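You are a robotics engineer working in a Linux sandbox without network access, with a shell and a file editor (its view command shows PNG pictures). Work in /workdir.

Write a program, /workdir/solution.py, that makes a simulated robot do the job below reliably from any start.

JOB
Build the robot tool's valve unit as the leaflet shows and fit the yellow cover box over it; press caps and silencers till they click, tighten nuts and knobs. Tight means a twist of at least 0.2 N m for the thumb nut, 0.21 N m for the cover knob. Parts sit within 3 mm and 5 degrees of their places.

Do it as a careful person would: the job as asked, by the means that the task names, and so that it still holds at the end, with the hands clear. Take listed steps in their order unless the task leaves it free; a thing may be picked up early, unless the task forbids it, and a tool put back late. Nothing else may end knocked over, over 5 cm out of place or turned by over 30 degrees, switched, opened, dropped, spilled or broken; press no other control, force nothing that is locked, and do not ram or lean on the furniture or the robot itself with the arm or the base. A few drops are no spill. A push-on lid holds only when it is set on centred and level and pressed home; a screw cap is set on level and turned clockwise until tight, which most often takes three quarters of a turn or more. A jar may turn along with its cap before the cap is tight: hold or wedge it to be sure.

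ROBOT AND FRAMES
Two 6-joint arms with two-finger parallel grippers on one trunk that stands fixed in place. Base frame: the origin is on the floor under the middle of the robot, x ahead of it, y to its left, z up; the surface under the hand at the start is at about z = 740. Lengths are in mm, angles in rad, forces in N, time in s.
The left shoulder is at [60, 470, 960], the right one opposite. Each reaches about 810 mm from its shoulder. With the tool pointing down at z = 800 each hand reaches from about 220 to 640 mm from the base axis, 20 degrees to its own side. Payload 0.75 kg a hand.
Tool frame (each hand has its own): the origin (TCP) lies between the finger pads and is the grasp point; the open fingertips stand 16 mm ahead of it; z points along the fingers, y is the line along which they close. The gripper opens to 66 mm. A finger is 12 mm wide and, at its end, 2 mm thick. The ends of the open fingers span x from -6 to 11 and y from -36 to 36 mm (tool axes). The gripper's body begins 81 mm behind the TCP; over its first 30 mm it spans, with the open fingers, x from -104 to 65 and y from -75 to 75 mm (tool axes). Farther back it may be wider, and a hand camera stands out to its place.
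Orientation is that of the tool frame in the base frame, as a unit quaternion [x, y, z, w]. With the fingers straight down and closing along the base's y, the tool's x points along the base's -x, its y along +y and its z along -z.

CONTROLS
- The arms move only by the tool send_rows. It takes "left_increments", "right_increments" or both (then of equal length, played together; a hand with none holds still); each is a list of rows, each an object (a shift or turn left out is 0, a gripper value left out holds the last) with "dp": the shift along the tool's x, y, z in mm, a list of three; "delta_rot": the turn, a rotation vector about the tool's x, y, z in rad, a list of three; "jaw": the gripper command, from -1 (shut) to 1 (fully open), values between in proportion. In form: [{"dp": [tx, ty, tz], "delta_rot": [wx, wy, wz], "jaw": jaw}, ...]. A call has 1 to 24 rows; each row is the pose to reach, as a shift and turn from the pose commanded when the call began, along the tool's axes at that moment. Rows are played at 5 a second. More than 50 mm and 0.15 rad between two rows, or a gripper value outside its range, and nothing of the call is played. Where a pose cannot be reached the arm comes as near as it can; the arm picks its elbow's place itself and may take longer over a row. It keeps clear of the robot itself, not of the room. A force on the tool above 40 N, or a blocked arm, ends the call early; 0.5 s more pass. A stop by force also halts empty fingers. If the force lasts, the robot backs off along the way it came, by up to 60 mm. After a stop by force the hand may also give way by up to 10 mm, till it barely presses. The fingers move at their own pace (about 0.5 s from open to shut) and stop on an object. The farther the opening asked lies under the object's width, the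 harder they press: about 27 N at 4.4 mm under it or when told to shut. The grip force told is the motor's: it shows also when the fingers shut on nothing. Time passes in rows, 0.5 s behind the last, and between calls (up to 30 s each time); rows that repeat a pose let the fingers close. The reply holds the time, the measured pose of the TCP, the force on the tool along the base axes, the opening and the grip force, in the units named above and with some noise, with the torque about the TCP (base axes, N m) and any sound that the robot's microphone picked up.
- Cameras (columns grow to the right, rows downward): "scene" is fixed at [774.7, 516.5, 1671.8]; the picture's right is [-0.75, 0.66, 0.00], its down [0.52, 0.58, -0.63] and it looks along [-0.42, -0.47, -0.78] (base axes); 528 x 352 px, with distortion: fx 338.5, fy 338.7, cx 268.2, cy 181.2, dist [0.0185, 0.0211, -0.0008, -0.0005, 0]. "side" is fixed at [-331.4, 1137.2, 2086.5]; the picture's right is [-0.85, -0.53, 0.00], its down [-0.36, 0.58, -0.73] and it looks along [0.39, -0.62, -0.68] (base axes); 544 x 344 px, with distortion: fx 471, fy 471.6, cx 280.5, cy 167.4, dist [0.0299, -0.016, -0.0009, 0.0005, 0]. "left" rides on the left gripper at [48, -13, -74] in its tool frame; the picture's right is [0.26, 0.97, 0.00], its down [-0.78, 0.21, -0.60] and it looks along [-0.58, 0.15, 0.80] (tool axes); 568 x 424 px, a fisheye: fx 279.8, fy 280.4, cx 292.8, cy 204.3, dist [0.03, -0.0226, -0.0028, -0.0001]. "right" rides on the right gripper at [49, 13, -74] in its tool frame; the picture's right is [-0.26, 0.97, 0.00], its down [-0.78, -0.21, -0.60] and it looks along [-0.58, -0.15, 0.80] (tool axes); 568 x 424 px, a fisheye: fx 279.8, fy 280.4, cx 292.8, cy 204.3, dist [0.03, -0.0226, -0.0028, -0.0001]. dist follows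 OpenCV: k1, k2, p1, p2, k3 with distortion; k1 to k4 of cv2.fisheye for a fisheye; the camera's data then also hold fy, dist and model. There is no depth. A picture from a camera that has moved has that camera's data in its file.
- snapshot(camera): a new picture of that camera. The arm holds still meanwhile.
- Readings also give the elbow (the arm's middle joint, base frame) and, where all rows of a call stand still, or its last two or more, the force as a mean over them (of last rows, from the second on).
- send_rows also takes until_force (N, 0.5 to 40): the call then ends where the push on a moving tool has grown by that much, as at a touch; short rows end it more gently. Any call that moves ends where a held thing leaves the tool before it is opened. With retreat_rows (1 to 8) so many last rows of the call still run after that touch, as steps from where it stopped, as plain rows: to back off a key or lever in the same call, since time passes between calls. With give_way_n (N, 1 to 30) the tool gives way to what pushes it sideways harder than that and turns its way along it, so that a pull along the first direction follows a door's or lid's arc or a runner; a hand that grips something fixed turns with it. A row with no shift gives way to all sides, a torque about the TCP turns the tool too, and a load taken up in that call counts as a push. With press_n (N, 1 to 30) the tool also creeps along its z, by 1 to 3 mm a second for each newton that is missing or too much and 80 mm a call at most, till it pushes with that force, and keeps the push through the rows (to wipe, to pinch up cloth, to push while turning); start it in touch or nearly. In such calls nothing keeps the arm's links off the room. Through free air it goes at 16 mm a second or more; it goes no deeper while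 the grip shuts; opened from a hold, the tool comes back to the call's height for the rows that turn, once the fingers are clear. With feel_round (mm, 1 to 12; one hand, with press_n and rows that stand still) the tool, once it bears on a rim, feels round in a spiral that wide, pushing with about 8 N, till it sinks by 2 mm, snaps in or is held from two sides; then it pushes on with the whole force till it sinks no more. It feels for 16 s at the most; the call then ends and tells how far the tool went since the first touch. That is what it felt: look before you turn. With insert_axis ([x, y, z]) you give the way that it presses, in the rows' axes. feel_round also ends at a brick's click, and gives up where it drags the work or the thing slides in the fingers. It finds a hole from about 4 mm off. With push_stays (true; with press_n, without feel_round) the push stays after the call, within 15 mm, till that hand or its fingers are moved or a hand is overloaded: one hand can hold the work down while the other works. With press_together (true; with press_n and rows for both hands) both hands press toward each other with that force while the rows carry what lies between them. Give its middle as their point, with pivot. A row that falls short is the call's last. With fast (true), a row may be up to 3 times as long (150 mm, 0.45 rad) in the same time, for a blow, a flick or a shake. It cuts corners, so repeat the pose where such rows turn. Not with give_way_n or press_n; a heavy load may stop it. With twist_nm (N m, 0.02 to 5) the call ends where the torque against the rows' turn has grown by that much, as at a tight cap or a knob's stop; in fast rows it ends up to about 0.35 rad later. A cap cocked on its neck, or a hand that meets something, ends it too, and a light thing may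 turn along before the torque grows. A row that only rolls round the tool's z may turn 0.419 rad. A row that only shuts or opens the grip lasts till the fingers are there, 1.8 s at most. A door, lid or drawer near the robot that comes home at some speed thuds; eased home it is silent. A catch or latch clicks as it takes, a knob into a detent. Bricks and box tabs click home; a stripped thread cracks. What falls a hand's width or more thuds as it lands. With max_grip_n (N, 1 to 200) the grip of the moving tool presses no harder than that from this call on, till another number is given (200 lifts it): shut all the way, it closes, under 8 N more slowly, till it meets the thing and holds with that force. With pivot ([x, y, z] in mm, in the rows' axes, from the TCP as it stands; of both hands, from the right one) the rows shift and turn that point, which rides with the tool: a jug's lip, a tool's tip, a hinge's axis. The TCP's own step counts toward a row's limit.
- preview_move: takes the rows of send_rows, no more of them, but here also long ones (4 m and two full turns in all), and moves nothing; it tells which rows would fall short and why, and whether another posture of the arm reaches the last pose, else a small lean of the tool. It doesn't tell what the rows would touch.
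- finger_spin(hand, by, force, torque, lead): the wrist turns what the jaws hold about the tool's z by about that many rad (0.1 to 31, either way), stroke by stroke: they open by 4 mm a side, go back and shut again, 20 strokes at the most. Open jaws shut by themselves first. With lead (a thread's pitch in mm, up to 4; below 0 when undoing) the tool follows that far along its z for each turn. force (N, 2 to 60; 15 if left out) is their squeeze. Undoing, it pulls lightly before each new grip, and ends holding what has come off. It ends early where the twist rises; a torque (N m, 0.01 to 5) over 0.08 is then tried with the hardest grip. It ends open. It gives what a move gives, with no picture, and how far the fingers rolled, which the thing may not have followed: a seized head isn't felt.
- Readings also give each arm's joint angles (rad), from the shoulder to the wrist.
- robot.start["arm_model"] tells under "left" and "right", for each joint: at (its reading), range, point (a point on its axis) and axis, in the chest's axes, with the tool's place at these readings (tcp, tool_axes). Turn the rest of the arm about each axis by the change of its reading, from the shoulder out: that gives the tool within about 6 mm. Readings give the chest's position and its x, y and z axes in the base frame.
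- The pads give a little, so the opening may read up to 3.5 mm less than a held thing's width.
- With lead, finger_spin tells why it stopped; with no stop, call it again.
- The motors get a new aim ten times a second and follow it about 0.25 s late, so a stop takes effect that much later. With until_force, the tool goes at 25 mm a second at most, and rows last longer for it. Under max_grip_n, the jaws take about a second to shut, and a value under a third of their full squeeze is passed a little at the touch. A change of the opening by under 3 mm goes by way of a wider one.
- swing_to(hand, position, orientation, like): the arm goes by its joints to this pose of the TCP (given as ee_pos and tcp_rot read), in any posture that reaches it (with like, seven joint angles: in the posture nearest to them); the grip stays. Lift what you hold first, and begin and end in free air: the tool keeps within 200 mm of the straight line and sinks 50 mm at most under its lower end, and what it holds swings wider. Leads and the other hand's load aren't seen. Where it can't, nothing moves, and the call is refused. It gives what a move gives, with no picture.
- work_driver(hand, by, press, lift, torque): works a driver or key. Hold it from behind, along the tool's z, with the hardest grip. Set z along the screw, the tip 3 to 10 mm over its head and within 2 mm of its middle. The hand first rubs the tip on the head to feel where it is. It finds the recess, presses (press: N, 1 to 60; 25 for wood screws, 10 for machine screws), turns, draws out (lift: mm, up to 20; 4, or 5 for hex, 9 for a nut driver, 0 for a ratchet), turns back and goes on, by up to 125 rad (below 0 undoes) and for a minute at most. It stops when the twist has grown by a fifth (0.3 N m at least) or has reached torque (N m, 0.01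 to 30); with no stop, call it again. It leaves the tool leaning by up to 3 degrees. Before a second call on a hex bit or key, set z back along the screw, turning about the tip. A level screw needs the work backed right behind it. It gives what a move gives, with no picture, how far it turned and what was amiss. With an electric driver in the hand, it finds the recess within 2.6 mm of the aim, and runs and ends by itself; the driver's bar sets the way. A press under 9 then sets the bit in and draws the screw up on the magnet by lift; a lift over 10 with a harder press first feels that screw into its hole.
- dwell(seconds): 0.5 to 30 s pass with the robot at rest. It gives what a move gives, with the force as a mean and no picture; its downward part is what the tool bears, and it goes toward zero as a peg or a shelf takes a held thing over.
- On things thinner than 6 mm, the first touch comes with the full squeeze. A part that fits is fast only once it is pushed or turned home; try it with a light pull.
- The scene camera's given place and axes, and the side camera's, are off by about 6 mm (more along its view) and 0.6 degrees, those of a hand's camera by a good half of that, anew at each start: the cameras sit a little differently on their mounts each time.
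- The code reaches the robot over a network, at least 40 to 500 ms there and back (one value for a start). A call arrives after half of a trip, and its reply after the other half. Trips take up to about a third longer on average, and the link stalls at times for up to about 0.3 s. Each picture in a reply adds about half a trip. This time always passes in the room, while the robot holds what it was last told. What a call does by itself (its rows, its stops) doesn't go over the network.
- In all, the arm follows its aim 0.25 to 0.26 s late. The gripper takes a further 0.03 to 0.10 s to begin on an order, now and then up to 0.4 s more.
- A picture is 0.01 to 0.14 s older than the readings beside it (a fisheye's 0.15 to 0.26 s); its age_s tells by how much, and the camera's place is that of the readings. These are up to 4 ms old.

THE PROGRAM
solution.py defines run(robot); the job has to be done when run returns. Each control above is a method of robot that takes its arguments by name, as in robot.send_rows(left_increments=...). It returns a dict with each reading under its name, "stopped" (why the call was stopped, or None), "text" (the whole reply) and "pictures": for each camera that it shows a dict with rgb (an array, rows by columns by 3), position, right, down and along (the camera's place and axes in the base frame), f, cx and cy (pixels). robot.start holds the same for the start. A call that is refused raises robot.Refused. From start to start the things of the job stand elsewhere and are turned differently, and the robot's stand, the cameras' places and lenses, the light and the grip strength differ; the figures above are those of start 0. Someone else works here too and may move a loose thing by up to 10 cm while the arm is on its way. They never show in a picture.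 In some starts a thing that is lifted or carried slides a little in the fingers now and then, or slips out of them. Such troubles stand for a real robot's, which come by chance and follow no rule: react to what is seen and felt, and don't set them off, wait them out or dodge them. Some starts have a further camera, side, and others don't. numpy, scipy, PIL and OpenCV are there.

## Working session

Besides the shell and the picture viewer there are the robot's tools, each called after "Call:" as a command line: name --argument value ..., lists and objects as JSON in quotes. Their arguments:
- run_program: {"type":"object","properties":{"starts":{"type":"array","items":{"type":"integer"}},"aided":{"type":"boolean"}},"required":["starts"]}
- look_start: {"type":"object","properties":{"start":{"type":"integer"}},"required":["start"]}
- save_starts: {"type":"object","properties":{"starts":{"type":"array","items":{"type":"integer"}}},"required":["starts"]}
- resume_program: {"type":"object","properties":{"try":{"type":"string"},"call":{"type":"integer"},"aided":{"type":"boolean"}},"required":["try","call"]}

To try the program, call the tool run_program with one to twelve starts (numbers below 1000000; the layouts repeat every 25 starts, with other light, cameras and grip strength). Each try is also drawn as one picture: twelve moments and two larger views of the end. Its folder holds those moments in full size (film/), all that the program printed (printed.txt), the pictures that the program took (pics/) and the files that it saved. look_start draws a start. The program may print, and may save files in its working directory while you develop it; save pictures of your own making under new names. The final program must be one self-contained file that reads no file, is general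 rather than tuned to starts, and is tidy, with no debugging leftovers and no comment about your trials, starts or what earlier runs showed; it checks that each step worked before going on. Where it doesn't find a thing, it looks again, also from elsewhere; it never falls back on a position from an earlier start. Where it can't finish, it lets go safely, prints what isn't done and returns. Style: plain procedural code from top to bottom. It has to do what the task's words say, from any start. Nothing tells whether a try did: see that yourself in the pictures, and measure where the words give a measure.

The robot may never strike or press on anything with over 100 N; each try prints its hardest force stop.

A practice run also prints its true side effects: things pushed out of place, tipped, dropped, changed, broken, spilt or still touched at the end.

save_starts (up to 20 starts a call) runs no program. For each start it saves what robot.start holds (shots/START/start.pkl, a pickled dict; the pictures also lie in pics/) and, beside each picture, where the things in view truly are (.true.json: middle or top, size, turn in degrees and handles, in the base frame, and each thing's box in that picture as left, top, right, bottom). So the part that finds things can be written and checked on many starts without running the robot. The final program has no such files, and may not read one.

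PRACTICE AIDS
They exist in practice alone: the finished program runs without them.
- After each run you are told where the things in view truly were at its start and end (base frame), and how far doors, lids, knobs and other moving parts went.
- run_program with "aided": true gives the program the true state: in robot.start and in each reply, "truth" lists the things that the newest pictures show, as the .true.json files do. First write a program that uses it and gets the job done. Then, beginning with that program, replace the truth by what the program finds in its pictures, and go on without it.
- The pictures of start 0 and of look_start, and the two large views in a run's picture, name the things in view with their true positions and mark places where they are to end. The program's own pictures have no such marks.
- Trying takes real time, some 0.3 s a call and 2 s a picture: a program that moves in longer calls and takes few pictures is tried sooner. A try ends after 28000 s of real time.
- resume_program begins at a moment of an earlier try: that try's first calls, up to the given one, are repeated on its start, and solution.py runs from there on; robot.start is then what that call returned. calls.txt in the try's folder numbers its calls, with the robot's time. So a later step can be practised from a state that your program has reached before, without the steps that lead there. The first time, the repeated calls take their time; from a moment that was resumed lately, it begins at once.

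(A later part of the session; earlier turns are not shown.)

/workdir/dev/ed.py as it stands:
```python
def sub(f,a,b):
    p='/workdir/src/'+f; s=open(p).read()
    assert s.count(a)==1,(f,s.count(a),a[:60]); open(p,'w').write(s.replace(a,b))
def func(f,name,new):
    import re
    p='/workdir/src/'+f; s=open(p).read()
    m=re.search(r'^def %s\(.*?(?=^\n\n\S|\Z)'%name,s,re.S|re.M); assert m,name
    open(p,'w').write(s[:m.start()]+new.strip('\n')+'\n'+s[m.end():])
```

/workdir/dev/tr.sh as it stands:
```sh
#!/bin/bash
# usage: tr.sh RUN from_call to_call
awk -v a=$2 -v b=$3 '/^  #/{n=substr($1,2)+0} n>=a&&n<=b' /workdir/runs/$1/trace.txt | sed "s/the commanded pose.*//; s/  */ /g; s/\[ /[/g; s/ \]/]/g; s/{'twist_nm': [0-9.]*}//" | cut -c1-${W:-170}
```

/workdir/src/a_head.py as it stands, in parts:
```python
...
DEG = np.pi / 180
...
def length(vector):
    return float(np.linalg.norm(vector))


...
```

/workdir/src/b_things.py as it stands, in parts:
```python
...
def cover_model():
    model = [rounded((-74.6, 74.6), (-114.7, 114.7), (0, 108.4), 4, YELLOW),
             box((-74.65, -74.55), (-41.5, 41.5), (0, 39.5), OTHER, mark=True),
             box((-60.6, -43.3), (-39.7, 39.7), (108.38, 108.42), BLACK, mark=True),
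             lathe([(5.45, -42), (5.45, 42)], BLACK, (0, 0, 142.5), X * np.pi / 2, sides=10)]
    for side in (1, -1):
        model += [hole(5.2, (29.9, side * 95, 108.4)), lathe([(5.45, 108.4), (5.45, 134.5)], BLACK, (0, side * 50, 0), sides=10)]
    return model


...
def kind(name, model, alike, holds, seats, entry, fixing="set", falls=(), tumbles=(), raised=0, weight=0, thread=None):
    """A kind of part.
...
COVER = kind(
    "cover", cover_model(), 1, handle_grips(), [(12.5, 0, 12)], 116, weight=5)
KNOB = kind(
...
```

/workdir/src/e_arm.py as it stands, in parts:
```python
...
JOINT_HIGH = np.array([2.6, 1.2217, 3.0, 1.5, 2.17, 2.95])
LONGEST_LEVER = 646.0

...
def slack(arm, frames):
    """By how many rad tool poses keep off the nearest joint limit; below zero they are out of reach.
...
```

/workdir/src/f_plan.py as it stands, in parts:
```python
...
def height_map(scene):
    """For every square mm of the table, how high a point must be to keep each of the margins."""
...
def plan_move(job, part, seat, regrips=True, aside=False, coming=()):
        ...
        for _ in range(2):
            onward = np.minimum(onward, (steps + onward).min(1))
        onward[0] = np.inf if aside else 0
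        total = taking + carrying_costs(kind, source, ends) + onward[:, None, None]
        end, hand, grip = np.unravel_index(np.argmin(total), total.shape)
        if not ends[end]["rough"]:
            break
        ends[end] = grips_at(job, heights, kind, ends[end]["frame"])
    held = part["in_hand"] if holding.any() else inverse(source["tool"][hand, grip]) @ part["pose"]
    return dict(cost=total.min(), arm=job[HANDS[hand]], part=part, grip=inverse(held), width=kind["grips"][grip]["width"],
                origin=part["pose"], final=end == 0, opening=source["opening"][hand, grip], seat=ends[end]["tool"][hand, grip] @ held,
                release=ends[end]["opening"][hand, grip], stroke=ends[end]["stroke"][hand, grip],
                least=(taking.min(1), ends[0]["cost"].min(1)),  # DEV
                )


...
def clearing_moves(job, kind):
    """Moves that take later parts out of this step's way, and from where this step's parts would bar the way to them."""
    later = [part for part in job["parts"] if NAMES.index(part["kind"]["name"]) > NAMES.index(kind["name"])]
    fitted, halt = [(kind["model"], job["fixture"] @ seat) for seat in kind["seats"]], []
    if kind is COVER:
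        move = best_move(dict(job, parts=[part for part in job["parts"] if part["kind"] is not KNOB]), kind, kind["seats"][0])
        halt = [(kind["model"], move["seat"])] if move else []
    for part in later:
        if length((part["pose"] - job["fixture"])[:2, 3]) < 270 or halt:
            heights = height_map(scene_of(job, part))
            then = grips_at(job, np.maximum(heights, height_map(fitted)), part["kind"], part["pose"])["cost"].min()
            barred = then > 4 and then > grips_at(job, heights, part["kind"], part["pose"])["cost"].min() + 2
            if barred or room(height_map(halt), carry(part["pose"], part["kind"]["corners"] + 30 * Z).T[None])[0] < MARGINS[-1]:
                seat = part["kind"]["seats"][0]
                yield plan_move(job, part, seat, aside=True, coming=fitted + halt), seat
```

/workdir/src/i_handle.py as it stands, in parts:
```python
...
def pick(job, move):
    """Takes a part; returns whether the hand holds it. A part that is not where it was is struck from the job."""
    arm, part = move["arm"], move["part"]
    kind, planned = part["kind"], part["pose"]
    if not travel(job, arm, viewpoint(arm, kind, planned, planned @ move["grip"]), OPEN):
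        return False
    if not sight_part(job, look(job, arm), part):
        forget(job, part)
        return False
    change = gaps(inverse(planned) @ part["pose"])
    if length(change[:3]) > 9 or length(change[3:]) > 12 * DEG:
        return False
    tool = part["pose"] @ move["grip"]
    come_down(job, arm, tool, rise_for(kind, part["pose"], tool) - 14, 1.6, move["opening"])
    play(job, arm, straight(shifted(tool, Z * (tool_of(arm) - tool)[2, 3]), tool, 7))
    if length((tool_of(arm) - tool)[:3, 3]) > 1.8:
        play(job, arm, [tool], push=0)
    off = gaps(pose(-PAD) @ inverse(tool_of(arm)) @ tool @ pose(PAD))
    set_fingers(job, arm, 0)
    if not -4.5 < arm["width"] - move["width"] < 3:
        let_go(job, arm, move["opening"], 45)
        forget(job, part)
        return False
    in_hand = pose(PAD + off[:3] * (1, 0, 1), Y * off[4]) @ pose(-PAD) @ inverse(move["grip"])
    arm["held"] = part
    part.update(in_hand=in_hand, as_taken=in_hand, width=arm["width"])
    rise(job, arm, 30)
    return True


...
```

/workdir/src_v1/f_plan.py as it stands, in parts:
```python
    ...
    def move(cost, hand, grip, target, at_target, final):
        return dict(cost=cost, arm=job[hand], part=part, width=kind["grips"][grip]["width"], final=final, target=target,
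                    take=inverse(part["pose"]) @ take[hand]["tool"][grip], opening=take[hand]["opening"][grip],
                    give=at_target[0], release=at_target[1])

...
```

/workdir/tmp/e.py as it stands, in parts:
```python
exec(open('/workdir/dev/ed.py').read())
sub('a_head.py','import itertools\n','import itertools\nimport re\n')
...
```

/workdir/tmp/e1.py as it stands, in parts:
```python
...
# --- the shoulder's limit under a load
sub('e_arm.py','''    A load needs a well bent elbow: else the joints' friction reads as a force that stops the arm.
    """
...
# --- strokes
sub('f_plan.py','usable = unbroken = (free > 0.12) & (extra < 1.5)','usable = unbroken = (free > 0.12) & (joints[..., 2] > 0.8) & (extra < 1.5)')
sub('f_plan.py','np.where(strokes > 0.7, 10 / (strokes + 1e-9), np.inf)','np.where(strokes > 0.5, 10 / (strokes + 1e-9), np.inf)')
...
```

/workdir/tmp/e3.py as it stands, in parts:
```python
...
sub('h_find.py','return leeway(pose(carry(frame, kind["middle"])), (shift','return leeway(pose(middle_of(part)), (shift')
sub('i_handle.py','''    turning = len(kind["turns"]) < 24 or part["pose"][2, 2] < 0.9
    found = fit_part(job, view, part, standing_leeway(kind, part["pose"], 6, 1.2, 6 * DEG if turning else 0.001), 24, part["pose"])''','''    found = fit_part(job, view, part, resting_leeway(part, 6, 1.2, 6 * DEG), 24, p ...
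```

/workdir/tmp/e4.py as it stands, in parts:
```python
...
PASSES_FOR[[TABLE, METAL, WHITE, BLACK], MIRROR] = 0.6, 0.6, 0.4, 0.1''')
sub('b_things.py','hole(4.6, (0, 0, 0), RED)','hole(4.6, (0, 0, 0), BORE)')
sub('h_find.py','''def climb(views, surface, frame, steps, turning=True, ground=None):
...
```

```bash
cd /workdir && python - <<'EOF'
exec(open('/workdir/dev/ed.py').read())
sub('b_things.py','[(12.5, 0, 12)]','[(11.7, 0, 12)]')
sub('b_things.py','(29.9, side * 95, 108.4)','(30.3, side * 95, 108.4)')
EOF
W=200 dev/tr.sh 025_start419 583 660 | grep -v "fixture\|support"
```

```text
 #583 t=1275 l 3 let_go/rise [239.4 18.4 791.3] off [-1.8 1.4 -1.7] 0.6 deg F [6. -11. -9.] Tz 0.24 w 45.5 g 0.2 
CHECKPOINT 583 cpu 119 real 1715
== plan cover right cost 25.1 REGRIP w 11 tilt 30>30 [610. -315. 740.] [270. -170. 740.] 27.0 27.0 stroke 0
 #584 t=1286 l 24 travel/travel [323. 449.7 992.1] off [33. -50.3 -17.9] 18.3 deg F [10. -0. 1.] Tz 0.01 w 45.5 g 0.2 
 #585 t=1288 l 4 travel/travel [288.9 500.3 1008.7] off [-1.1 0.3 -1.3] 0.5 deg F [10. 2. 2.] Tz 0.0 w 45.5 g 0.2 
 #586 t=1291 r 12 pick/travel [548.6 -425. 1048.] off [1.2 0.8 -0.8] 0.3 deg F [-13. 0. -4.] Tz 0.09 w 65.9 g 0.0 
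 #587 picture 64 right
 fit cover 0.90 229 [-0.62 -0.77 -0.08 -0.12 -0.08 0.07] [0.41 0.55 0.52 0.23 0.24 0.17]
 #588 t=1298 r 24 pick/come_down [607.8 -316. 965.5] off [-1.5 -0.7 58.3] 0.1 deg F [1. 0. 5.] Tz 0.11 w 26.8 g 0.1 
 #589 t=1300 r 6 pick/come_down [608.8 -316. 908.5] off [-0.5 -0.8 1.4] 0.1 deg F [1. -1. 6.] Tz 0.15 w 26.8 g 0.1 
 #590 t=1301 r 4 make_move/pick [608.7 -314.3 888.3] off [-0.6 1. 2.3] 0.4 deg F [2. -0. 6.] Tz 0.15 w 26.8 g 0.0 
 #591 t=1302 r 1 make_move/pick [608.7 -315.6 885.5] off [-0.6 -0.3 -0.5] 0.3 deg F [3. -1. 4.] Tz 0.11 w 26.8 g 0.0 
 #592 t=1303 r 1 ke_move/pick/set_fingers [609.1 -315.7 884.4] off [-0.2 -0.5 -1.6] 0.1 deg F [6. -0. 7.] Tz 0.19 w 11.3 g 30.8 
 #593 t=1305 r 3 pick/rise [609. -315.9 909.6] off [-0.1 -0.2 -4.7] 0.2 deg F [4. 2. -13.] Tz -0.12 w 11.3 g 31.1 
 #594 t=1308 r 20 put/travel [426.7 -187.8 962.8] off [156.7 -17.4 51.3] 13.2 deg F [-9. -6. -1.] Tz -0.07 w 0.0 g 24.7 stopped in row 13 (right hand): the held thing left the tool; 
 SLIPPED or stuck
 #595 t=1309 r 1 ove/put_back/set_fingers [428.1 -187.4 962.8] off [158.1 -17. 51.2] 13.2 deg F [-10. -5. -2.] Tz -0.12 w 0.0 g 24.1 
 #596 t=1310 r 1 _move/let_go/set_fingers [428.2 -187.3 963.] off [158.2 -16.9 51.4] 13.2 deg F [-10. -5. -2.] Tz -0.13 w 0.0 g 24.2 
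 #597 t=1312 r 6 let_go/rise [430.6 -184.6 1029.7] off [2.3 2.7 6.8] 1.2 deg F [2. 1. -7.] Tz -0.1 w 0.0 g 24.5 
 LOST cover [429.36 -185.46 813.91]
 #598 t=1315 r 10 <genexpr>/travel [358.2 -223.4 1046.9] off [-0.7 1.7 1.6] 0.3 deg F [8. 6. -1.] Tz -0.03 w 65.5 g 0.0 
 #599 picture 65 right
 #600 t=1318 r 9 <genexpr>/travel [351.4 -163.2 1047.5] off [-0.1 0.6 2.2] 0.4 deg F [-6. -9. -6.] Tz 0.07 w 65.5 g 0.0 
 #601 picture 66 right
 #602 t=1323 r 16 <genexpr>/travel [408. -262.5 1044.7] off [0.4 0.8 -0.6] 0.4 deg F [11. 7. 2.] Tz 0.0 w 65.5 g 0.0 
 #603 picture 67 right
 rough [533.9 -242. 813.91] mean 3.0 64620.0
 #604 t=1327 r 11 <genexpr>/travel [445.2 -269.5 1073.6] off [0.3 0.2 1.7] 0.4 deg F [-11. -7. -7.] Tz 0.03 w 65.5 g 0.0 
 #605 picture 68 right
 #606 t=1330 r 9 <genexpr>/travel [450.7 -198.3 1071.9] off [-0.6 0.3 -0.1] 0.2 deg F [-14. -10. -8.] Tz 0.04 w 65.5 g 0.1 
 #607 picture 69 right
 #608 t=1335 r 16 <genexpr>/travel [492.1 -325.1 1069.8] off [1.6 -0.6 -2.1] 0.2 deg F [16. 4. 4.] Tz -0.04 w 65.5 g 0.0 
 #609 picture 70 right
 close [534.19 -243.33 813.91] tilt 0 mean 2.8 share 0.87 False
== plan cover right cost 20.3 REGRIP w 11 tilt 0>0 [534. -243. 740.] [270. -140. 747.] 27.0 27.0 stroke 0
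 #610 t=1347 r 24 pick/travel [536.7 -213.3 1013.5] off [-1.5 -23. 19.9] 31.6 deg F [-21. -12. -8.] Tz 0.03 w 65.5 g 0.1 
 #611 t=1349 r 6 pick/travel [536.3 -190.4 995.5] off [-1.9 -0.1 2.] 0.5 deg F [-18. -10. -5.] Tz 0.03 w 65.5 g 0.0 
 #612 picture 71 right
 fit cover 0.87 305 [1.12 0.03 -0.13 0.19 0.03 -0.15] [0.16 0.21 0.34 0.21 0.16 0.13]
 #613 t=1354 r 17 pick/come_down [535.6 -244.8 906.9] off [1. 0.6 -0.9] 0.6 deg F [2. 1. 5.] Tz 0.05 w 26.5 g 0.2 
 #614 t=1355 r 4 make_move/pick [535. -246.2 885.6] off [0.4 -0.8 0.2] 0.4 deg F [2. 0. 5.] Tz -0.03 w 26.5 g 0.1 
 #615 t=1356 r 1 ke_move/pick/set_fingers [534. -245.6 882.4] off [-0.6 -0.2 -2.9] 0.5 deg F [2. 1. 4.] Tz -0.07 w 9.3 g 31.3 
 #616 t=1358 r 3 pick/rise [533.5 -247.3 907.5] off [-0.5 -1.7 -4.9] 0.6 deg F [4. 2. -13.] Tz 0.02 w 8.9 g 30.7 
 #617 t=1364 r 24 put/travel [382.9 -173.5 1031.3] off [112.9 -36.1 112.8] 93.9 deg F [16. 14. 0.] Tz -0.03 w 8.9 g 31.3 
 #618 t=1369 r 22 put/travel [269.8 -135.7 920.7] off [-0.2 1.7 2.3] 0.4 deg F [1. 1. 0.] Tz 0.01 w 8.9 g 31.3 
 #619 picture 72 right
 fit cover 0.92 153 [0.21 -0.17 -2.97 -0.18 0.56 0.12] [0.25 0.1 0.15 0.09 0.2 0.15]
 #620 t=1371 r 6 put/come_down [271.1 -140.4 894.4] off [1.3 -3. -0.1] 0.3 deg F [1. 1. 0.] Tz 0.04 w 8.9 g 30.4 
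 #621 t=1373 r 4 put/come_down [270.6 -138.1 894.1] off [0.8 -0.8 -0.4] 0.6 deg F [2. 2. 1.] Tz 0.02 w 8.9 g 31.2 
 #622 t=1374 r 4 put/lower [271. -137.8 888.4] off [1.2 -0.4 -1.1] 0.4 deg F [1. 3. 7.] Tz -0.06 w 8.8 g 31.2 
 #623 t=1376 r 1 put/let_go/set_fingers [271.5 -138.1 888.3] off [1.7 -0.7 -1.2] 0.5 deg F [3. 3. 2.] Tz -0.02 w 27.0 g 0.1 
 #624 t=1378 r 4 let_go/rise [272.5 -138.7 925.5] off [1. -0.6 -1.9] 0.6 deg F [1. 2. -7.] Tz 0.0 w 27.0 g 0.0 
== plan cover left cost 12.3 final w 11 tilt 40>40 [270. -140. 747.] [445. 100. 752.] 27.0 21.0 stroke 0
 #625 t=1388 r 17 travel/travel [288.2 -499.8 1011.1] off [-1.8 0.2 1.1] 0.4 deg F [9. -1. 3.] Tz 0.05 w 27.0 g 0.1 
 #626 t=1393 l 22 pick/travel [266.9 -3.6 1069.5] off [-3.1 -0.4 5.2] 0.8 deg F [-7. 11. -3.] Tz -0.1 w 66.1 g 0.0 
 #627 picture 73 left
 fit cover 0.94 205 [6.14 0.15 -0.51 3.24 0.07 0.05] [0.2 1.01 0.6 0.35 0.24 0.18]
 #628 t=1400 l 24 pick/come_down [279. -143.1 997.5] off [2.8 0.4 82.6] 0.7 deg F [12. -27. 4.] Tz -0.03 w 27.0 g 0.0 
 #629 t=1402 l 9 pick/come_down [278.5 -142.2 914.4] off [2.3 1.3 -0.5] 0.4 deg F [0. -2. 5.] Tz -0.08 w 27.0 g 0.0 
 #630 t=1404 l 4 pick/come_down [277.3 -144.1 914.5] off [1. -0.5 -0.4] 0.4 deg F [1. -2. 4.] Tz -0.1 w 27.0 g 0.1 
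 #631 t=1405 l 4 make_move/pick [276.8 -143.8 890.9] off [0.5 -0.3 -1.4] 0.2 deg F [-2. 4. 3.] Tz -0.03 w 27.0 g 0.0 
 #632 t=1406 l 1 ke_move/pick/set_fingers [275.8 -143.9 890.] off [-0.4 -0.4 -2.3] 0.3 deg F [2. -3. 4.] Tz -0.09 w 11.3 g 31.3 
 #633 t=1408 l 3 pick/rise [271.1 -134.4 890.5] off [0.6 -5.6 -29.5] 2.0 deg F [-7. 19. -1.] Tz -0.03 w 11.3 g 30.9 stopped in row 3 (left hand): the force on the tool passed its limit at 40 N (the re
 #634 t=1410 l 22 put/travel [268.7 -132.4 890.7] off [-175.8 -232. -155.7] 6.0 deg F [-2. 3. 0.] Tz -0.14 w 11.3 g 31.0 stopped in row 4 (left hand): the force on the tool passed its limit at 40 N (t
 #635 t=1411 l 19 put/travel [266.7 -128.9 890.7] off [-177.8 -228.4 -155.7] 7.3 deg F [0. 0. -0.] Tz -0.01 w 11.3 g 30.8 stopped in row 4 (left hand): the force on the tool passed its limit at 40 N (
no route [444.52 99.57 1046.33]
 set aside
 SLIPPED or stuck
 #636 t=1415 l 1 ove/put_back/set_fingers [267. -129.1 890.5] off [-177.5 -228.7 -155.9] 7.2 deg F [-1. 1. 1.] Tz -0.08 w 11.3 g 30.9 
 #637 t=1417 l 8 put_back/travel [267.1 -125.3 891.9] off [4.9 -8.4 -60.9] 8.8 deg F [1. -2. -1.] Tz -0.1 w 11.3 g 31.4 stopped in row 4 (left hand): the force on the tool passed its limit at 40 N (th
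 #638 t=1419 l 7 put_back/travel [265.2 -120.7 891.1] off [3. -3.8 -61.7] 10.4 deg F [2. -6. 0.] Tz -0.09 w 11.3 g 30.9 stopped in row 4 (left hand): the force on the tool passed its limit at 40 N (th
no route [262.18 -116.91 952.83]
 #639 t=1420 l 1 make_move/put_back [264.4 -120.4 890.7] off [-0.8 0.4 -2.1] 0.3 deg F [-3. 8. -2.] Tz 0.14 w 11.3 g 31.1 {'until_force': 12} stopped in row 1 (left hand): the force on the tool change
 #640 t=1421 l 1 ove/put_back/set_fingers [265.8 -122. 891.7] off [0.6 -1.3 -1.1] 0.5 deg F [1. -3. -1.] Tz 0.0 w 27.1 g 0.0 
 #641 t=1422 l 1 _move/let_go/set_fingers [265.7 -122. 891.6] off [0.5 -1.3 -1.2] 0.5 deg F [2. -2. 1.] Tz 0.0 w 27.1 g 0.0 
 #642 t=1424 l 6 let_go/rise [265.4 -123.8 965.] off [-0.2 -1.8 13.4] 2.1 deg F [2. -3. -8.] Tz 0.04 w 27.1 g 0.0 
 LOST cover [261.74 -110.16 813.91]
 #643 t=1430 l 24 travel/travel [351.2 445.2 1020.9] off [61.2 -54.8 10.9] 13.7 deg F [11. -2. 2.] Tz 0.03 w 27.1 g 0.1 
 #644 t=1432 l 5 travel/travel [288.2 499. 1009.8] off [-1.8 -1. -0.2] 0.3 deg F [7. 0. 3.] Tz 0.01 w 27.1 g 0.0 
 #645 t=1436 r 15 <genexpr>/travel [212.7 -174.6 1044.9] off [0.1 -0.4 -0.4] 0.4 deg F [-4. -8. -4.] Tz -0.02 w 65.9 g 0.2 
 #646 picture 74 right
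 #647 t=1439 r 9 <genexpr>/travel [181.4 -121.3 1045.4] off [-0.2 -0.6 0.1] 0.2 deg F [-3. -10. -5.] Tz 0.06 w 65.9 g 0.1 
 #648 picture 75 right
 #649 t=1444 r 16 <genexpr>/travel [272.9 -191.3 1044.7] off [0.6 -1. -0.6] 0.3 deg F [7. 10. 4.] Tz 0.01 w 65.9 g 0.2 
 #650 picture 76 right
 rough [268.4 -119.65 820.2] mean 2.0 83862.0
 #651 t=1448 r 9 <genexpr>/travel [209.3 -192. 1077.6] off [-0.2 -0.1 -0.6] 0.5 deg F [4. 6. 2.] Tz 0.03 w 65.9 g 0.0 
 #652 picture 77 right
 #653 t=1451 r 9 <genexpr>/travel [174.1 -129. 1079.] off [-1.5 0.2 0.7] 0.2 deg F [-2. -10. -6.] Tz 0.04 w 65.9 g 0.0 
 #654 picture 78 right
 #655 t=1456 r 16 <genexpr>/travel [279.1 -211.2 1077.2] off [1.2 1.2 -1.1] 0.2 deg F [6. 8. 4.] Tz -0.03 w 65.9 g 0.0 
 #656 picture 79 right
 close [266.97 -118.04 819.78] tilt 3 mean 2.1 share 0.82 True
== plan cover left cost 6.2 final w 11 tilt 39>40 [271. -116. 746.] [445. 100. 752.] 27.0 21.0 stroke 0
 #657 t=1462 r 18 travel/travel [288.9 -501.7 1012.3] off [-1.1 -1.7 2.3] 0.8 deg F [10. -0. 3.] Tz -0.05 w 65.9 g 0.1 
 #658 t=1467 l 21 pick/travel [267.3 16.8 1069.2] off [-1.3 -0.2 5.8] 0.5 deg F [-6. 10. -3.] Tz -0.08 w 66.0 g 0.1 
 #659 picture 80 left
 fit cover 0.95 208 [0.04 0.43 0.49 0.09 0.18 -0.03] [0.19 1.02 0.62 0.39 0.22 0.19]
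 #660 t=1474 l 24 pick/come_down [266.1 -118.4 990.7] off [2.8 0.6 77.2] 0.2 deg F [1. -2. 5.] Tz -0.07 w 27.1 g 0.0 
```

```bash
cd /workdir && W=200 dev/tr.sh 025_start401 511 534 | grep -v "fixture\|support"; echo; W=200 dev/tr.sh 025_start416 620 640 | grep -v "fixture"; echo;  W=200 dev/tr.sh 025_start405 518 523
```

```text
 #511 t=1176 l 3 let_go/rise [447.5 49.3 895.] off [-0.2 -0.2 -2.6] 0.4 deg F [1. -1. -8.] Tz 0.0 w 27.8 g 0.0 
CHECKPOINT 511 cpu 123 real 1598
== plan cover right cost 10.9 REGRIP w 11 tilt 0>0 [534. -331. 740.] [270. -60. 747.] 27.0 27.0 stroke 0
 #512 t=1194 l 22 travel/travel [290.8 499.3 1010.1] off [0.8 -0.7 0.1] 0.2 deg F [10. 1. 4.] Tz 0.04 w 27.8 g 0.1 
 #513 t=1199 r 21 pick/travel [571. -389.2 994.7] off [-0.5 0.4 1.2] 0.3 deg F [-11. -1. -1.] Tz -0.01 w 66.0 g 0.1 
 #514 picture 67 right
 fit cover 0.87 279 [0.27 0.03 -1.12 0.18 0.05 -0.17] [0.21 0.29 0.34 0.17 0.18 0.11]
 #515 t=1204 r 19 pick/come_down [532.5 -329.2 906.] off [-0.9 0. -0.9] 0.2 deg F [0. 0. 4.] Tz -0.03 w 27.2 g 0.1 
 #516 t=1206 r 4 make_move/pick [533.4 -330.2 884.1] off [-0.1 -0.9 -0.3] 0.2 deg F [0. -0. 4.] Tz -0.02 w 27.2 g 0.1 
 #517 t=1208 r 1 ke_move/pick/set_fingers [533.1 -331.1 881.9] off [-0.3 -1.8 -2.5] 0.2 deg F [-3. -0. 1.] Tz -0.02 w 9.4 g 33.5 
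 #518 t=1209 r 3 pick/rise [536.5 -331.7 916.4] off [3.4 -0.6 4.5] 0.9 deg F [2. 0. -6.] Tz -0.01 w 0.0 g 26.1 
 SLIPPED or stuck
 #519 t=1210 r 1 ove/put_back/set_fingers [536.4 -331.6 917.1] off [3.3 -0.6 5.2] 0.9 deg F [-6. -2. -2.] Tz -0.02 w 0.0 g 25.3 stopped in row 1 (right hand): the held thing left the tool; 
 #520 t=1211 r 1 _move/let_go/set_fingers [536.5 -331.6 917.2] off [3.4 -0.6 5.3] 0.9 deg F [-6. -2. -2.] Tz -0.01 w 0.0 g 25.4 
 #521 t=1213 r 6 let_go/rise [537.2 -332.1 985.6] off [0.7 -0.5 8.4] 1.2 deg F [4. 2. -6.] Tz -0.02 w 0.0 g 25.6 
 LOST cover [537.89 -332.33 813.91]
 #522 t=1218 r 18 <genexpr>/travel [458.9 -341.9 1047.2] off [0.9 -0.2 1.4] 0.5 deg F [12. 3. 3.] Tz -0.01 w 66.1 g 0.0 
 #523 picture 68 right
 #524 t=1222 r 9 <genexpr>/travel [474.6 -282. 1048.3] off [-0.2 0.5 2.5] 0.3 deg F [-12. -5. -6.] Tz 0.05 w 66.1 g 0.1 
 #525 picture 69 right
 #526 t=1227 r 16 <genexpr>/travel [487.6 -395.6 1044.7] off [-0.4 -0.2 -1.2] 0.2 deg F [15. 1. 5.] Tz 0.03 w 66.1 g 0.1 
 #527 picture 70 right
 rough [539.21 -333.86 813.91] mean 2.9 82026.0
 #528 t=1231 r 9 <genexpr>/travel [446.3 -343.6 1071.5] off [-0.7 0.3 -1.] 0.4 deg F [13. 4. 4.] Tz 0.07 w 66.1 g 0.0 
 #529 picture 71 right
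 #530 t=1235 r 9 <genexpr>/travel [467.8 -275.4 1075.2] off [1. 0.3 2.7] 0.2 deg F [-11. -6. -7.] Tz 0.06 w 66.1 g 0.0 
 #531 picture 72 right
 #532 t=1240 r 16 <genexpr>/travel [480.2 -406.7 1071.] off [-0.9 -0.5 -1.5] 0.3 deg F [12. 2. 2.] Tz -0.04 w 66.1 g 0.0 
 #533 picture 73 right
 close [539.85 -334.1 813.91] tilt 0 mean 2.9 share 0.89 False
== plan cover right cost 10.7 REGRIP w 11 tilt 0>0 [540. -334. 740.] [270. -60. 747.] 27.0 27.0 stroke 0
 #534 t=1249 r 11 pick/travel [575.3 -394.2 993.6] off [-0.4 -0.4 0.1] 0.2 deg F [-15. -1. -4.] Tz -0.05 w 66.1 g 0.1 

 #620 t=1552 l 3 let_go/rise [359.1 201.8 792.5] off [-2.9 1.5 -2.8] 0.5 deg F [12. -7. -8.] Tz 0.13 w 45.1 g 0.2 
CHECKPOINT 620 cpu 178 real 1999
== plan cover right cost 13.3 REGRIP w 11 tilt 0>0 [507. -454. 740.] [420. -290. 740.] 27.0 27.0 stroke 0
 #621 t=1563 l 16 travel/travel [289.5 499.5 1010.6] off [-0.5 -0.5 0.6] 0.6 deg F [8. 0. 3.] Tz 0.01 w 45.1 g 0.0 
 #622 t=1566 r 10 pick/travel [465.7 -399.3 994.2] off [1.6 -0.5 0.7] 0.4 deg F [-10. -2. -2.] Tz 0.01 w 65.9 g 0.1 
 #623 picture 96 right
 fit cover 0.93 377 [-0.42 -0.34 0.51 0.17 0.14 0.01] [0.14 0.16 0.26 0.16 0.15 0.1]
 support 2.72 38538.0
 #624 t=1572 r 18 pick/come_down [507. -456. 908.2] off [-0.7 0.1 -0.3] 0.3 deg F [2. 1. 5.] Tz 0.02 w 27.0 g 0.0 
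 #625 t=1574 r 4 make_move/pick [507.5 -456.7 885.3] off [-0.2 -0.7 -0.7] 0.4 deg F [2. 0. 4.] Tz -0.1 w 27.0 g 0.0 
 #626 t=1575 r 1 ke_move/pick/set_fingers [506.9 -456.3 883.2] off [-0.8 -0.2 -2.8] 0.6 deg F [1. 1. 2.] Tz 0.03 w 9.4 g 32.8 
 #627 t=1576 r 3 pick/rise [507.6 -456.3 910.9] off [0.7 -0. -2.3] 0.1 deg F [2. -0. -13.] Tz 0.03 w 9.3 g 33.2 
 #628 t=1582 r 24 put/travel [421.6 -288.9 912.5] off [0.4 -1. 1.7] 0.3 deg F [-0. -0. 1.] Tz -0.01 w 9.3 g 33.2 
 #629 t=1583 r 1 put/travel [421.6 -288.9 912.1] off [0.4 -1. 1.3] 0.3 deg F [1. 0. -0.] Tz 0.02 w 9.3 g 33.4 
 #630 picture 97 right
 fit cover 0.86 123 [0.39 -0. -1.88 -0.92 -0.51 -0.01] [0.24 0.11 0.16 0.09 0.31 0.21]
 #631 t=1586 r 6 put/come_down [421.4 -287.8 888.4] off [0.1 -0.4 0.5] 0.1 deg F [1. 0. 0.] Tz -0.07 w 9.3 g 32.7 
 #632 t=1588 r 4 put/lower [421. -287.3 883.1] off [-0.3 0.1 0.2] 0.1 deg F [2. 0. 6.] Tz 0.07 w 9.3 g 32.9 
 #633 t=1589 r 1 put/let_go/set_fingers [420.7 -287. 882.8] off [-0.6 0.4 -0.1] 0.1 deg F [0. -0. 4.] Tz 0.04 w 27.1 g 0.1 
 #634 t=1591 r 4 let_go/rise [420.7 -286.8 920.8] off [0. 0.2 -1.] 0.3 deg F [2. 1. -6.] Tz 0.04 w 27.1 g 0.1 
== plan cover right cost 7.8 final w 11 tilt 37>37 [420. -290. 740.] [447. -0. 752.] 27.0 21.0 stroke 0
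 #635 t=1597 r 24 pick/travel [428.2 -253.1 950.6] off [-3.9 2. -8.3] 44.0 deg F [11. 5. -1.] Tz 0.12 w 66.3 g 0.0 
 #636 t=1600 r 8 pick/travel [432.1 -254.9 960.5] off [0.1 0.2 1.6] 0.3 deg F [10. 4. -0.] Tz 0.06 w 66.3 g 0.0 
 #637 picture 98 right
 fit cover 0.90 419 [-1.29 0.28 0.27 0.06 0.09 -0.09] [0.11 0.12 0.17 0.15 0.13 0.08]
 support 2.60 55746.0
 #638 t=1604 r 12 pick/come_down [417.7 -293.8 905.6] off [0.8 -1.3 0.6] 0.6 deg F [2. -1. 5.] Tz 0.2 w 27.1 g 0.0 
 #639 t=1606 r 4 make_move/pick [416.3 -292.3 883.5] off [-0.5 0.3 -0.5] 0.3 deg F [1. -0. 4.] Tz 0.24 w 27.1 g 0.0 
 #640 t=1607 r 1 ke_move/pick/set_fingers [415.3 -293.2 881.9] off [-1.5 -0.7 -2.1] 0.4 deg F [-2. -1. 1.] Tz -0.16 w 0.0 g 25.2 

 #518 t=1132 r 3 let_go/rise [255.1 121.1 790.7] off [0.5 -1.9 -4.] 0.6 deg F [9. 18. -8.] Tz -0.2 w 45.6 g 0.0 
CHECKPOINT 518 cpu 120 real 1541
== plan cover right cost 12.3 REGRIP w 11 tilt 0>0 [520. -324. 740.] [270. -110. 747.] 27.0 27.0 stroke 0
 #519 t=1144 r 24 pick/travel [461.3 -364.8 991.4] off [-0.2 -2.5 -2.1] 0.6 deg F [13. 3. 1.] Tz -0.03 w 65.9 g 0.0 
 #520 picture 69 right
 fit cover 0.03 9 [1.12 0.76 -0. -0.02 0.01 -0.39] [1.46 1.61 1.16 0.39 0.39 1.88]
 support -0.09 35577.0
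 LOST cover [519.92 -324.3 813.91]
 #521 t=1146 r 4 <genexpr>/travel [440. -334.4 1046.5] off [-1.3 1.4 0.6] 0.6 deg F [13. 4. 4.] Tz 0.08 w 65.9 g 0.1 
 #522 picture 70 right
 #523 t=1149 r 9 <genexpr>/travel [457.3 -276.6 1048.4] off [1.1 0.2 2.5] 0.3 deg F [-11. -6. -6.] Tz 0.03 w 65.9 g 0.1 
```

```bash
cd /workdir && cat dev/dry.py; cat > tmp/e.py <<'EOF'
exec(open('/workdir/dev/ed.py').read())
sub('e_arm.py','LONGEST_LEVER = 646.0','LONGEST_LEVER = 640.0')
sub('f_plan.py','''    held = part["in_hand"] if holding.any() else''','''    halts, onward[0] = [end], 0
    while halts[-1] and len(halts) < 4:
        halts.append(np.argmin(steps[halts[-1]] + onward))
    held = part["in_hand"] if holding.any() else''')
sub('f_plan.py','''stroke=ends[end]["stroke"][hand, grip],
''','''stroke=ends[end]["stroke"][hand, grip], halts=[ends[k]["frame"] for k in halts],
''')
sub('f_plan.py','''        halt = [(kind["model"], move["seat"])] if move else []
''','''        halts = [(kind["model"], frame) for frame in move["halts"]] if move else []
''')
sub('f_plan.py','fitted, halt = [','fitted, halts = [')
sub('f_plan.py','< 270 or halt:','< 270 or halts:')
sub('f_plan.py','height_map(halt)','height_map(halts)')
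sub('f_plan.py','coming=fitted + halt)','coming=fitted + halts)')
sub('i_handle.py','''    if length(change[:3]) > 9 or length(change[3:]) > 12 * DEG:
        return False
    tool = part["pose"] @ move["grip"]
''','''    tool = part["pose"] @ move["grip"]
    if length(change[:3]) > 9 or length(change[3:]) > 12 * DEG or slack(dict(arm, held=part), tool) < -0.005:
        return False
''')
EOF
python tmp/e.py && python dev/build.py && (ONLY=cover,knob python dev/dry.py 1 2 5 6 12 > tmp/d1.txt 2>&1 & ONLY=cover,knob python dev/dry.py 13 18 19 21 22 > tmp/d2.txt 2>&1; wait; cat tmp/d1.txt tmp/d2.txt | cut -c1-250)
```

```text
import sys,os,pickle,time,numpy as np
sys.path.insert(0,'/workdir'); os.chdir('/workdir/tmp')
import solution as S
from solution import *
ONLY=os.environ.get('ONLY'); out=[]
def play(job,arm,path,opening=None,push=None,**o):
    s=S.slack(arm,np.array(path)).min()
    if s<-0.02: out.append('OOR%.2f:%s'%(s,sys._getframe(1).f_code.co_name))
    j=S.joints_for(arm,np.array(path))
    if arm['held'] and arm['held']['kind'] is COVER:
        t=max(angle_between((p@arm['held']['in_hand'])[:3,2],Z) for p in path)/DEG
        if t>8: out.append('swing%.0f'%t)
        job['elbow']=min(job.get('elbow',9),j[:,2].min())
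    arm['joints']=arm['command']=np.clip(j[-1],JOINT_LOW,JOINT_HIGH)
    if opening is not None: arm['opening']=arm['width']=opening
    return dict(short=False,stopped=None,text='snap')
def set_fingers(job,arm,o): arm['opening']=o; arm['width']=o or job['mv']['width']
def sight_held(job,view,arm): arm['held']['pose']=tool_of(arm)@arm['held']['in_hand']
def trace_move(m):
    m['arm']['_']=0; JOB['mv']=m; p=m['part']; g=m['grip']
    out.append('| %s%s %s%.0f>%.0f%s(%.1f)'%(p['kind']['name'][-4:],'L' if p['pose'][2,2]<.9 else '',m['arm']['hand'][0],angle_between((p['pose']@g)[:3,2],-Z)/DEG,angle_between((m['seat']@g)[:3,2],-Z)/DEG,('s%.0f'%(m['stroke']/DEG) if m['stroke'] else '') if m['final'] else '@%d,%d'%tuple(m['seat'][:2,3]),m['cost']))
def say(*a):
    if 'no route' in str(a[0]): out.append('NOROUTE:'+sys._getframe(2).f_code.co_name)
def screw_down(job,part): part['tight']=True
for k,v in dict(play=play,set_fingers=set_fingers,sight_held=sight_held,trace_move=trace_move,say=say,screw_down=screw_down,look=lambda *a:None,sight_part=lambda *a:True,fixture_shift=lambda *a:np.eye(4),sits_right=lambda *a:True,start_thread=lambda *a:True,push_in=lambda *a:True,checkpoint=lambda j:0).items(): setattr(S,k,v)
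def load(s):
    global JOB
    JOB=job=unstrip(pickle.load(open(f'found_{s}.pkl','rb')))
    for h in HANDS: job[h].update(parked=True,joints=joints_for(job[h],PARKED[h]),held=None,width=66,opening=66)
    return job
if __name__=='__main__':
  for s in map(int,sys.argv[1:]):
    job=load(s); t0=time.time(); out.clear()
    for k in STEPS:
        if ONLY and not any(o in k['name'] for o in ONLY.split(',')):
            for p,seat in zip([p for p in job['parts'] if p['kind'] is k],k['seats']):
                if STEPS.index(k)<max(i for i,q in enumerate(STEPS) if any(o in q['name'] for o in ONLY.split(','))): p.update(pose=job['fixture']@seat,placed=True)
            continue
        if not ONLY or k is COVER:
            for m,seat in S.clearing_moves(job,k):
                if np.isfinite(m['cost']): S.make_move(job,m,seat)
                else: out.append('NOASIDE')
        for seat in k['seats']:
            if not S.install(job,k,seat): out.append('FAILED '+k['name'])
    txt=' '.join(out).split('| ')
    if not ONLY: txt=[t for t in txt if any(c in t for c in('@','NO','OOR','FAIL','swing')) or t and float(t.split('(')[1].split(')')[0])>5]
    print(s,job['fixture'][:2,3].round(),'| '.join(txt),'elbow %.2f'%job.get('elbow',0),'%.0fs'%(time.time()-t0),flush=True)
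2140 lines
1 [436.  97.] | over r0>0@270,-60(10.9) | over l30>30(4.8) | knob r8>8@250,70(8.0) | knob l0>0s315(2.5) | knob r35>35s90(10.5) elbow 1.02 32s
2 [383.  51.] | over r0>0@490,-230(13.5) | over r37>37(8.0) | knob l0>0s315(2.5) | knob r8>8s165(4.6) elbow 1.00 21s
5 [433.  50.] | knob r35>35@240,129(11.9) | over r0>0@269,-110(12.5) | over l40>40(6.9) | knob l0>0s315(2.3) | knob r24>24s120(7.5) elbow 1.02 22s
6 [433. 102.] | knob l0>0@250,190(7.9) | over r0>0@269,-50(10.5) | over l30>30(4.4) | knob l0>0s315(2.2) | knob r35>35s90(10.5) elbow 1.11 20s
12 [428. 103.] | knob l8>8@240,180(10.6) | over r0>0@269,-60(10.4) | over l30>30(4.3) | knob l0>0s315(2.3) | knob r35>35s90(10.7) elbow 1.05 27s
13 [482. 103.] | knob l41>41@310,229(16.8) | over r0>0@269,-40(11.3) | over l33>33(6.2) | knob l0>0s300(2.3) | knob r45>45s90(12.7) elbow 1.12 25s
18 [444. 104.] | knob l30>30@259,250(9.6) | knob l46>46@260,129(19.5) | over r0>0@280,-50(10.6) | over l30>30(4.7) | knob l0>0s300(2.3) | knob l30>30s90(10.2) elbow 1.08 29s
19 [432. 100.] | knob l24>24@240,119(9.8) | knob l40>40@239,259(11.2) | over r30>30@270,-170(17.7) | over r0>0@270,-60(10.6) | over l30>30(4.7) | knob l0>0s300(2.4) | knob l30>30s90(10.2) elbow 1.03 34s
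21 [429.  51.] | knob l0>0@240,70(8.1) | over r0>0@270,-110(13.0) | over l40>40(7.0) | knob l0>0s300(2.4) | knob r45>45s60(16.3) elbow 1.04 25s
22 [432. 102.] | knob l24>24@249,240(9.2) | over r16>16@270,-59(14.9) | over l30>30(4.5) | knob l0>0s300(2.3) | knob r35>35s90(10.7) elbow 1.03 23s
```

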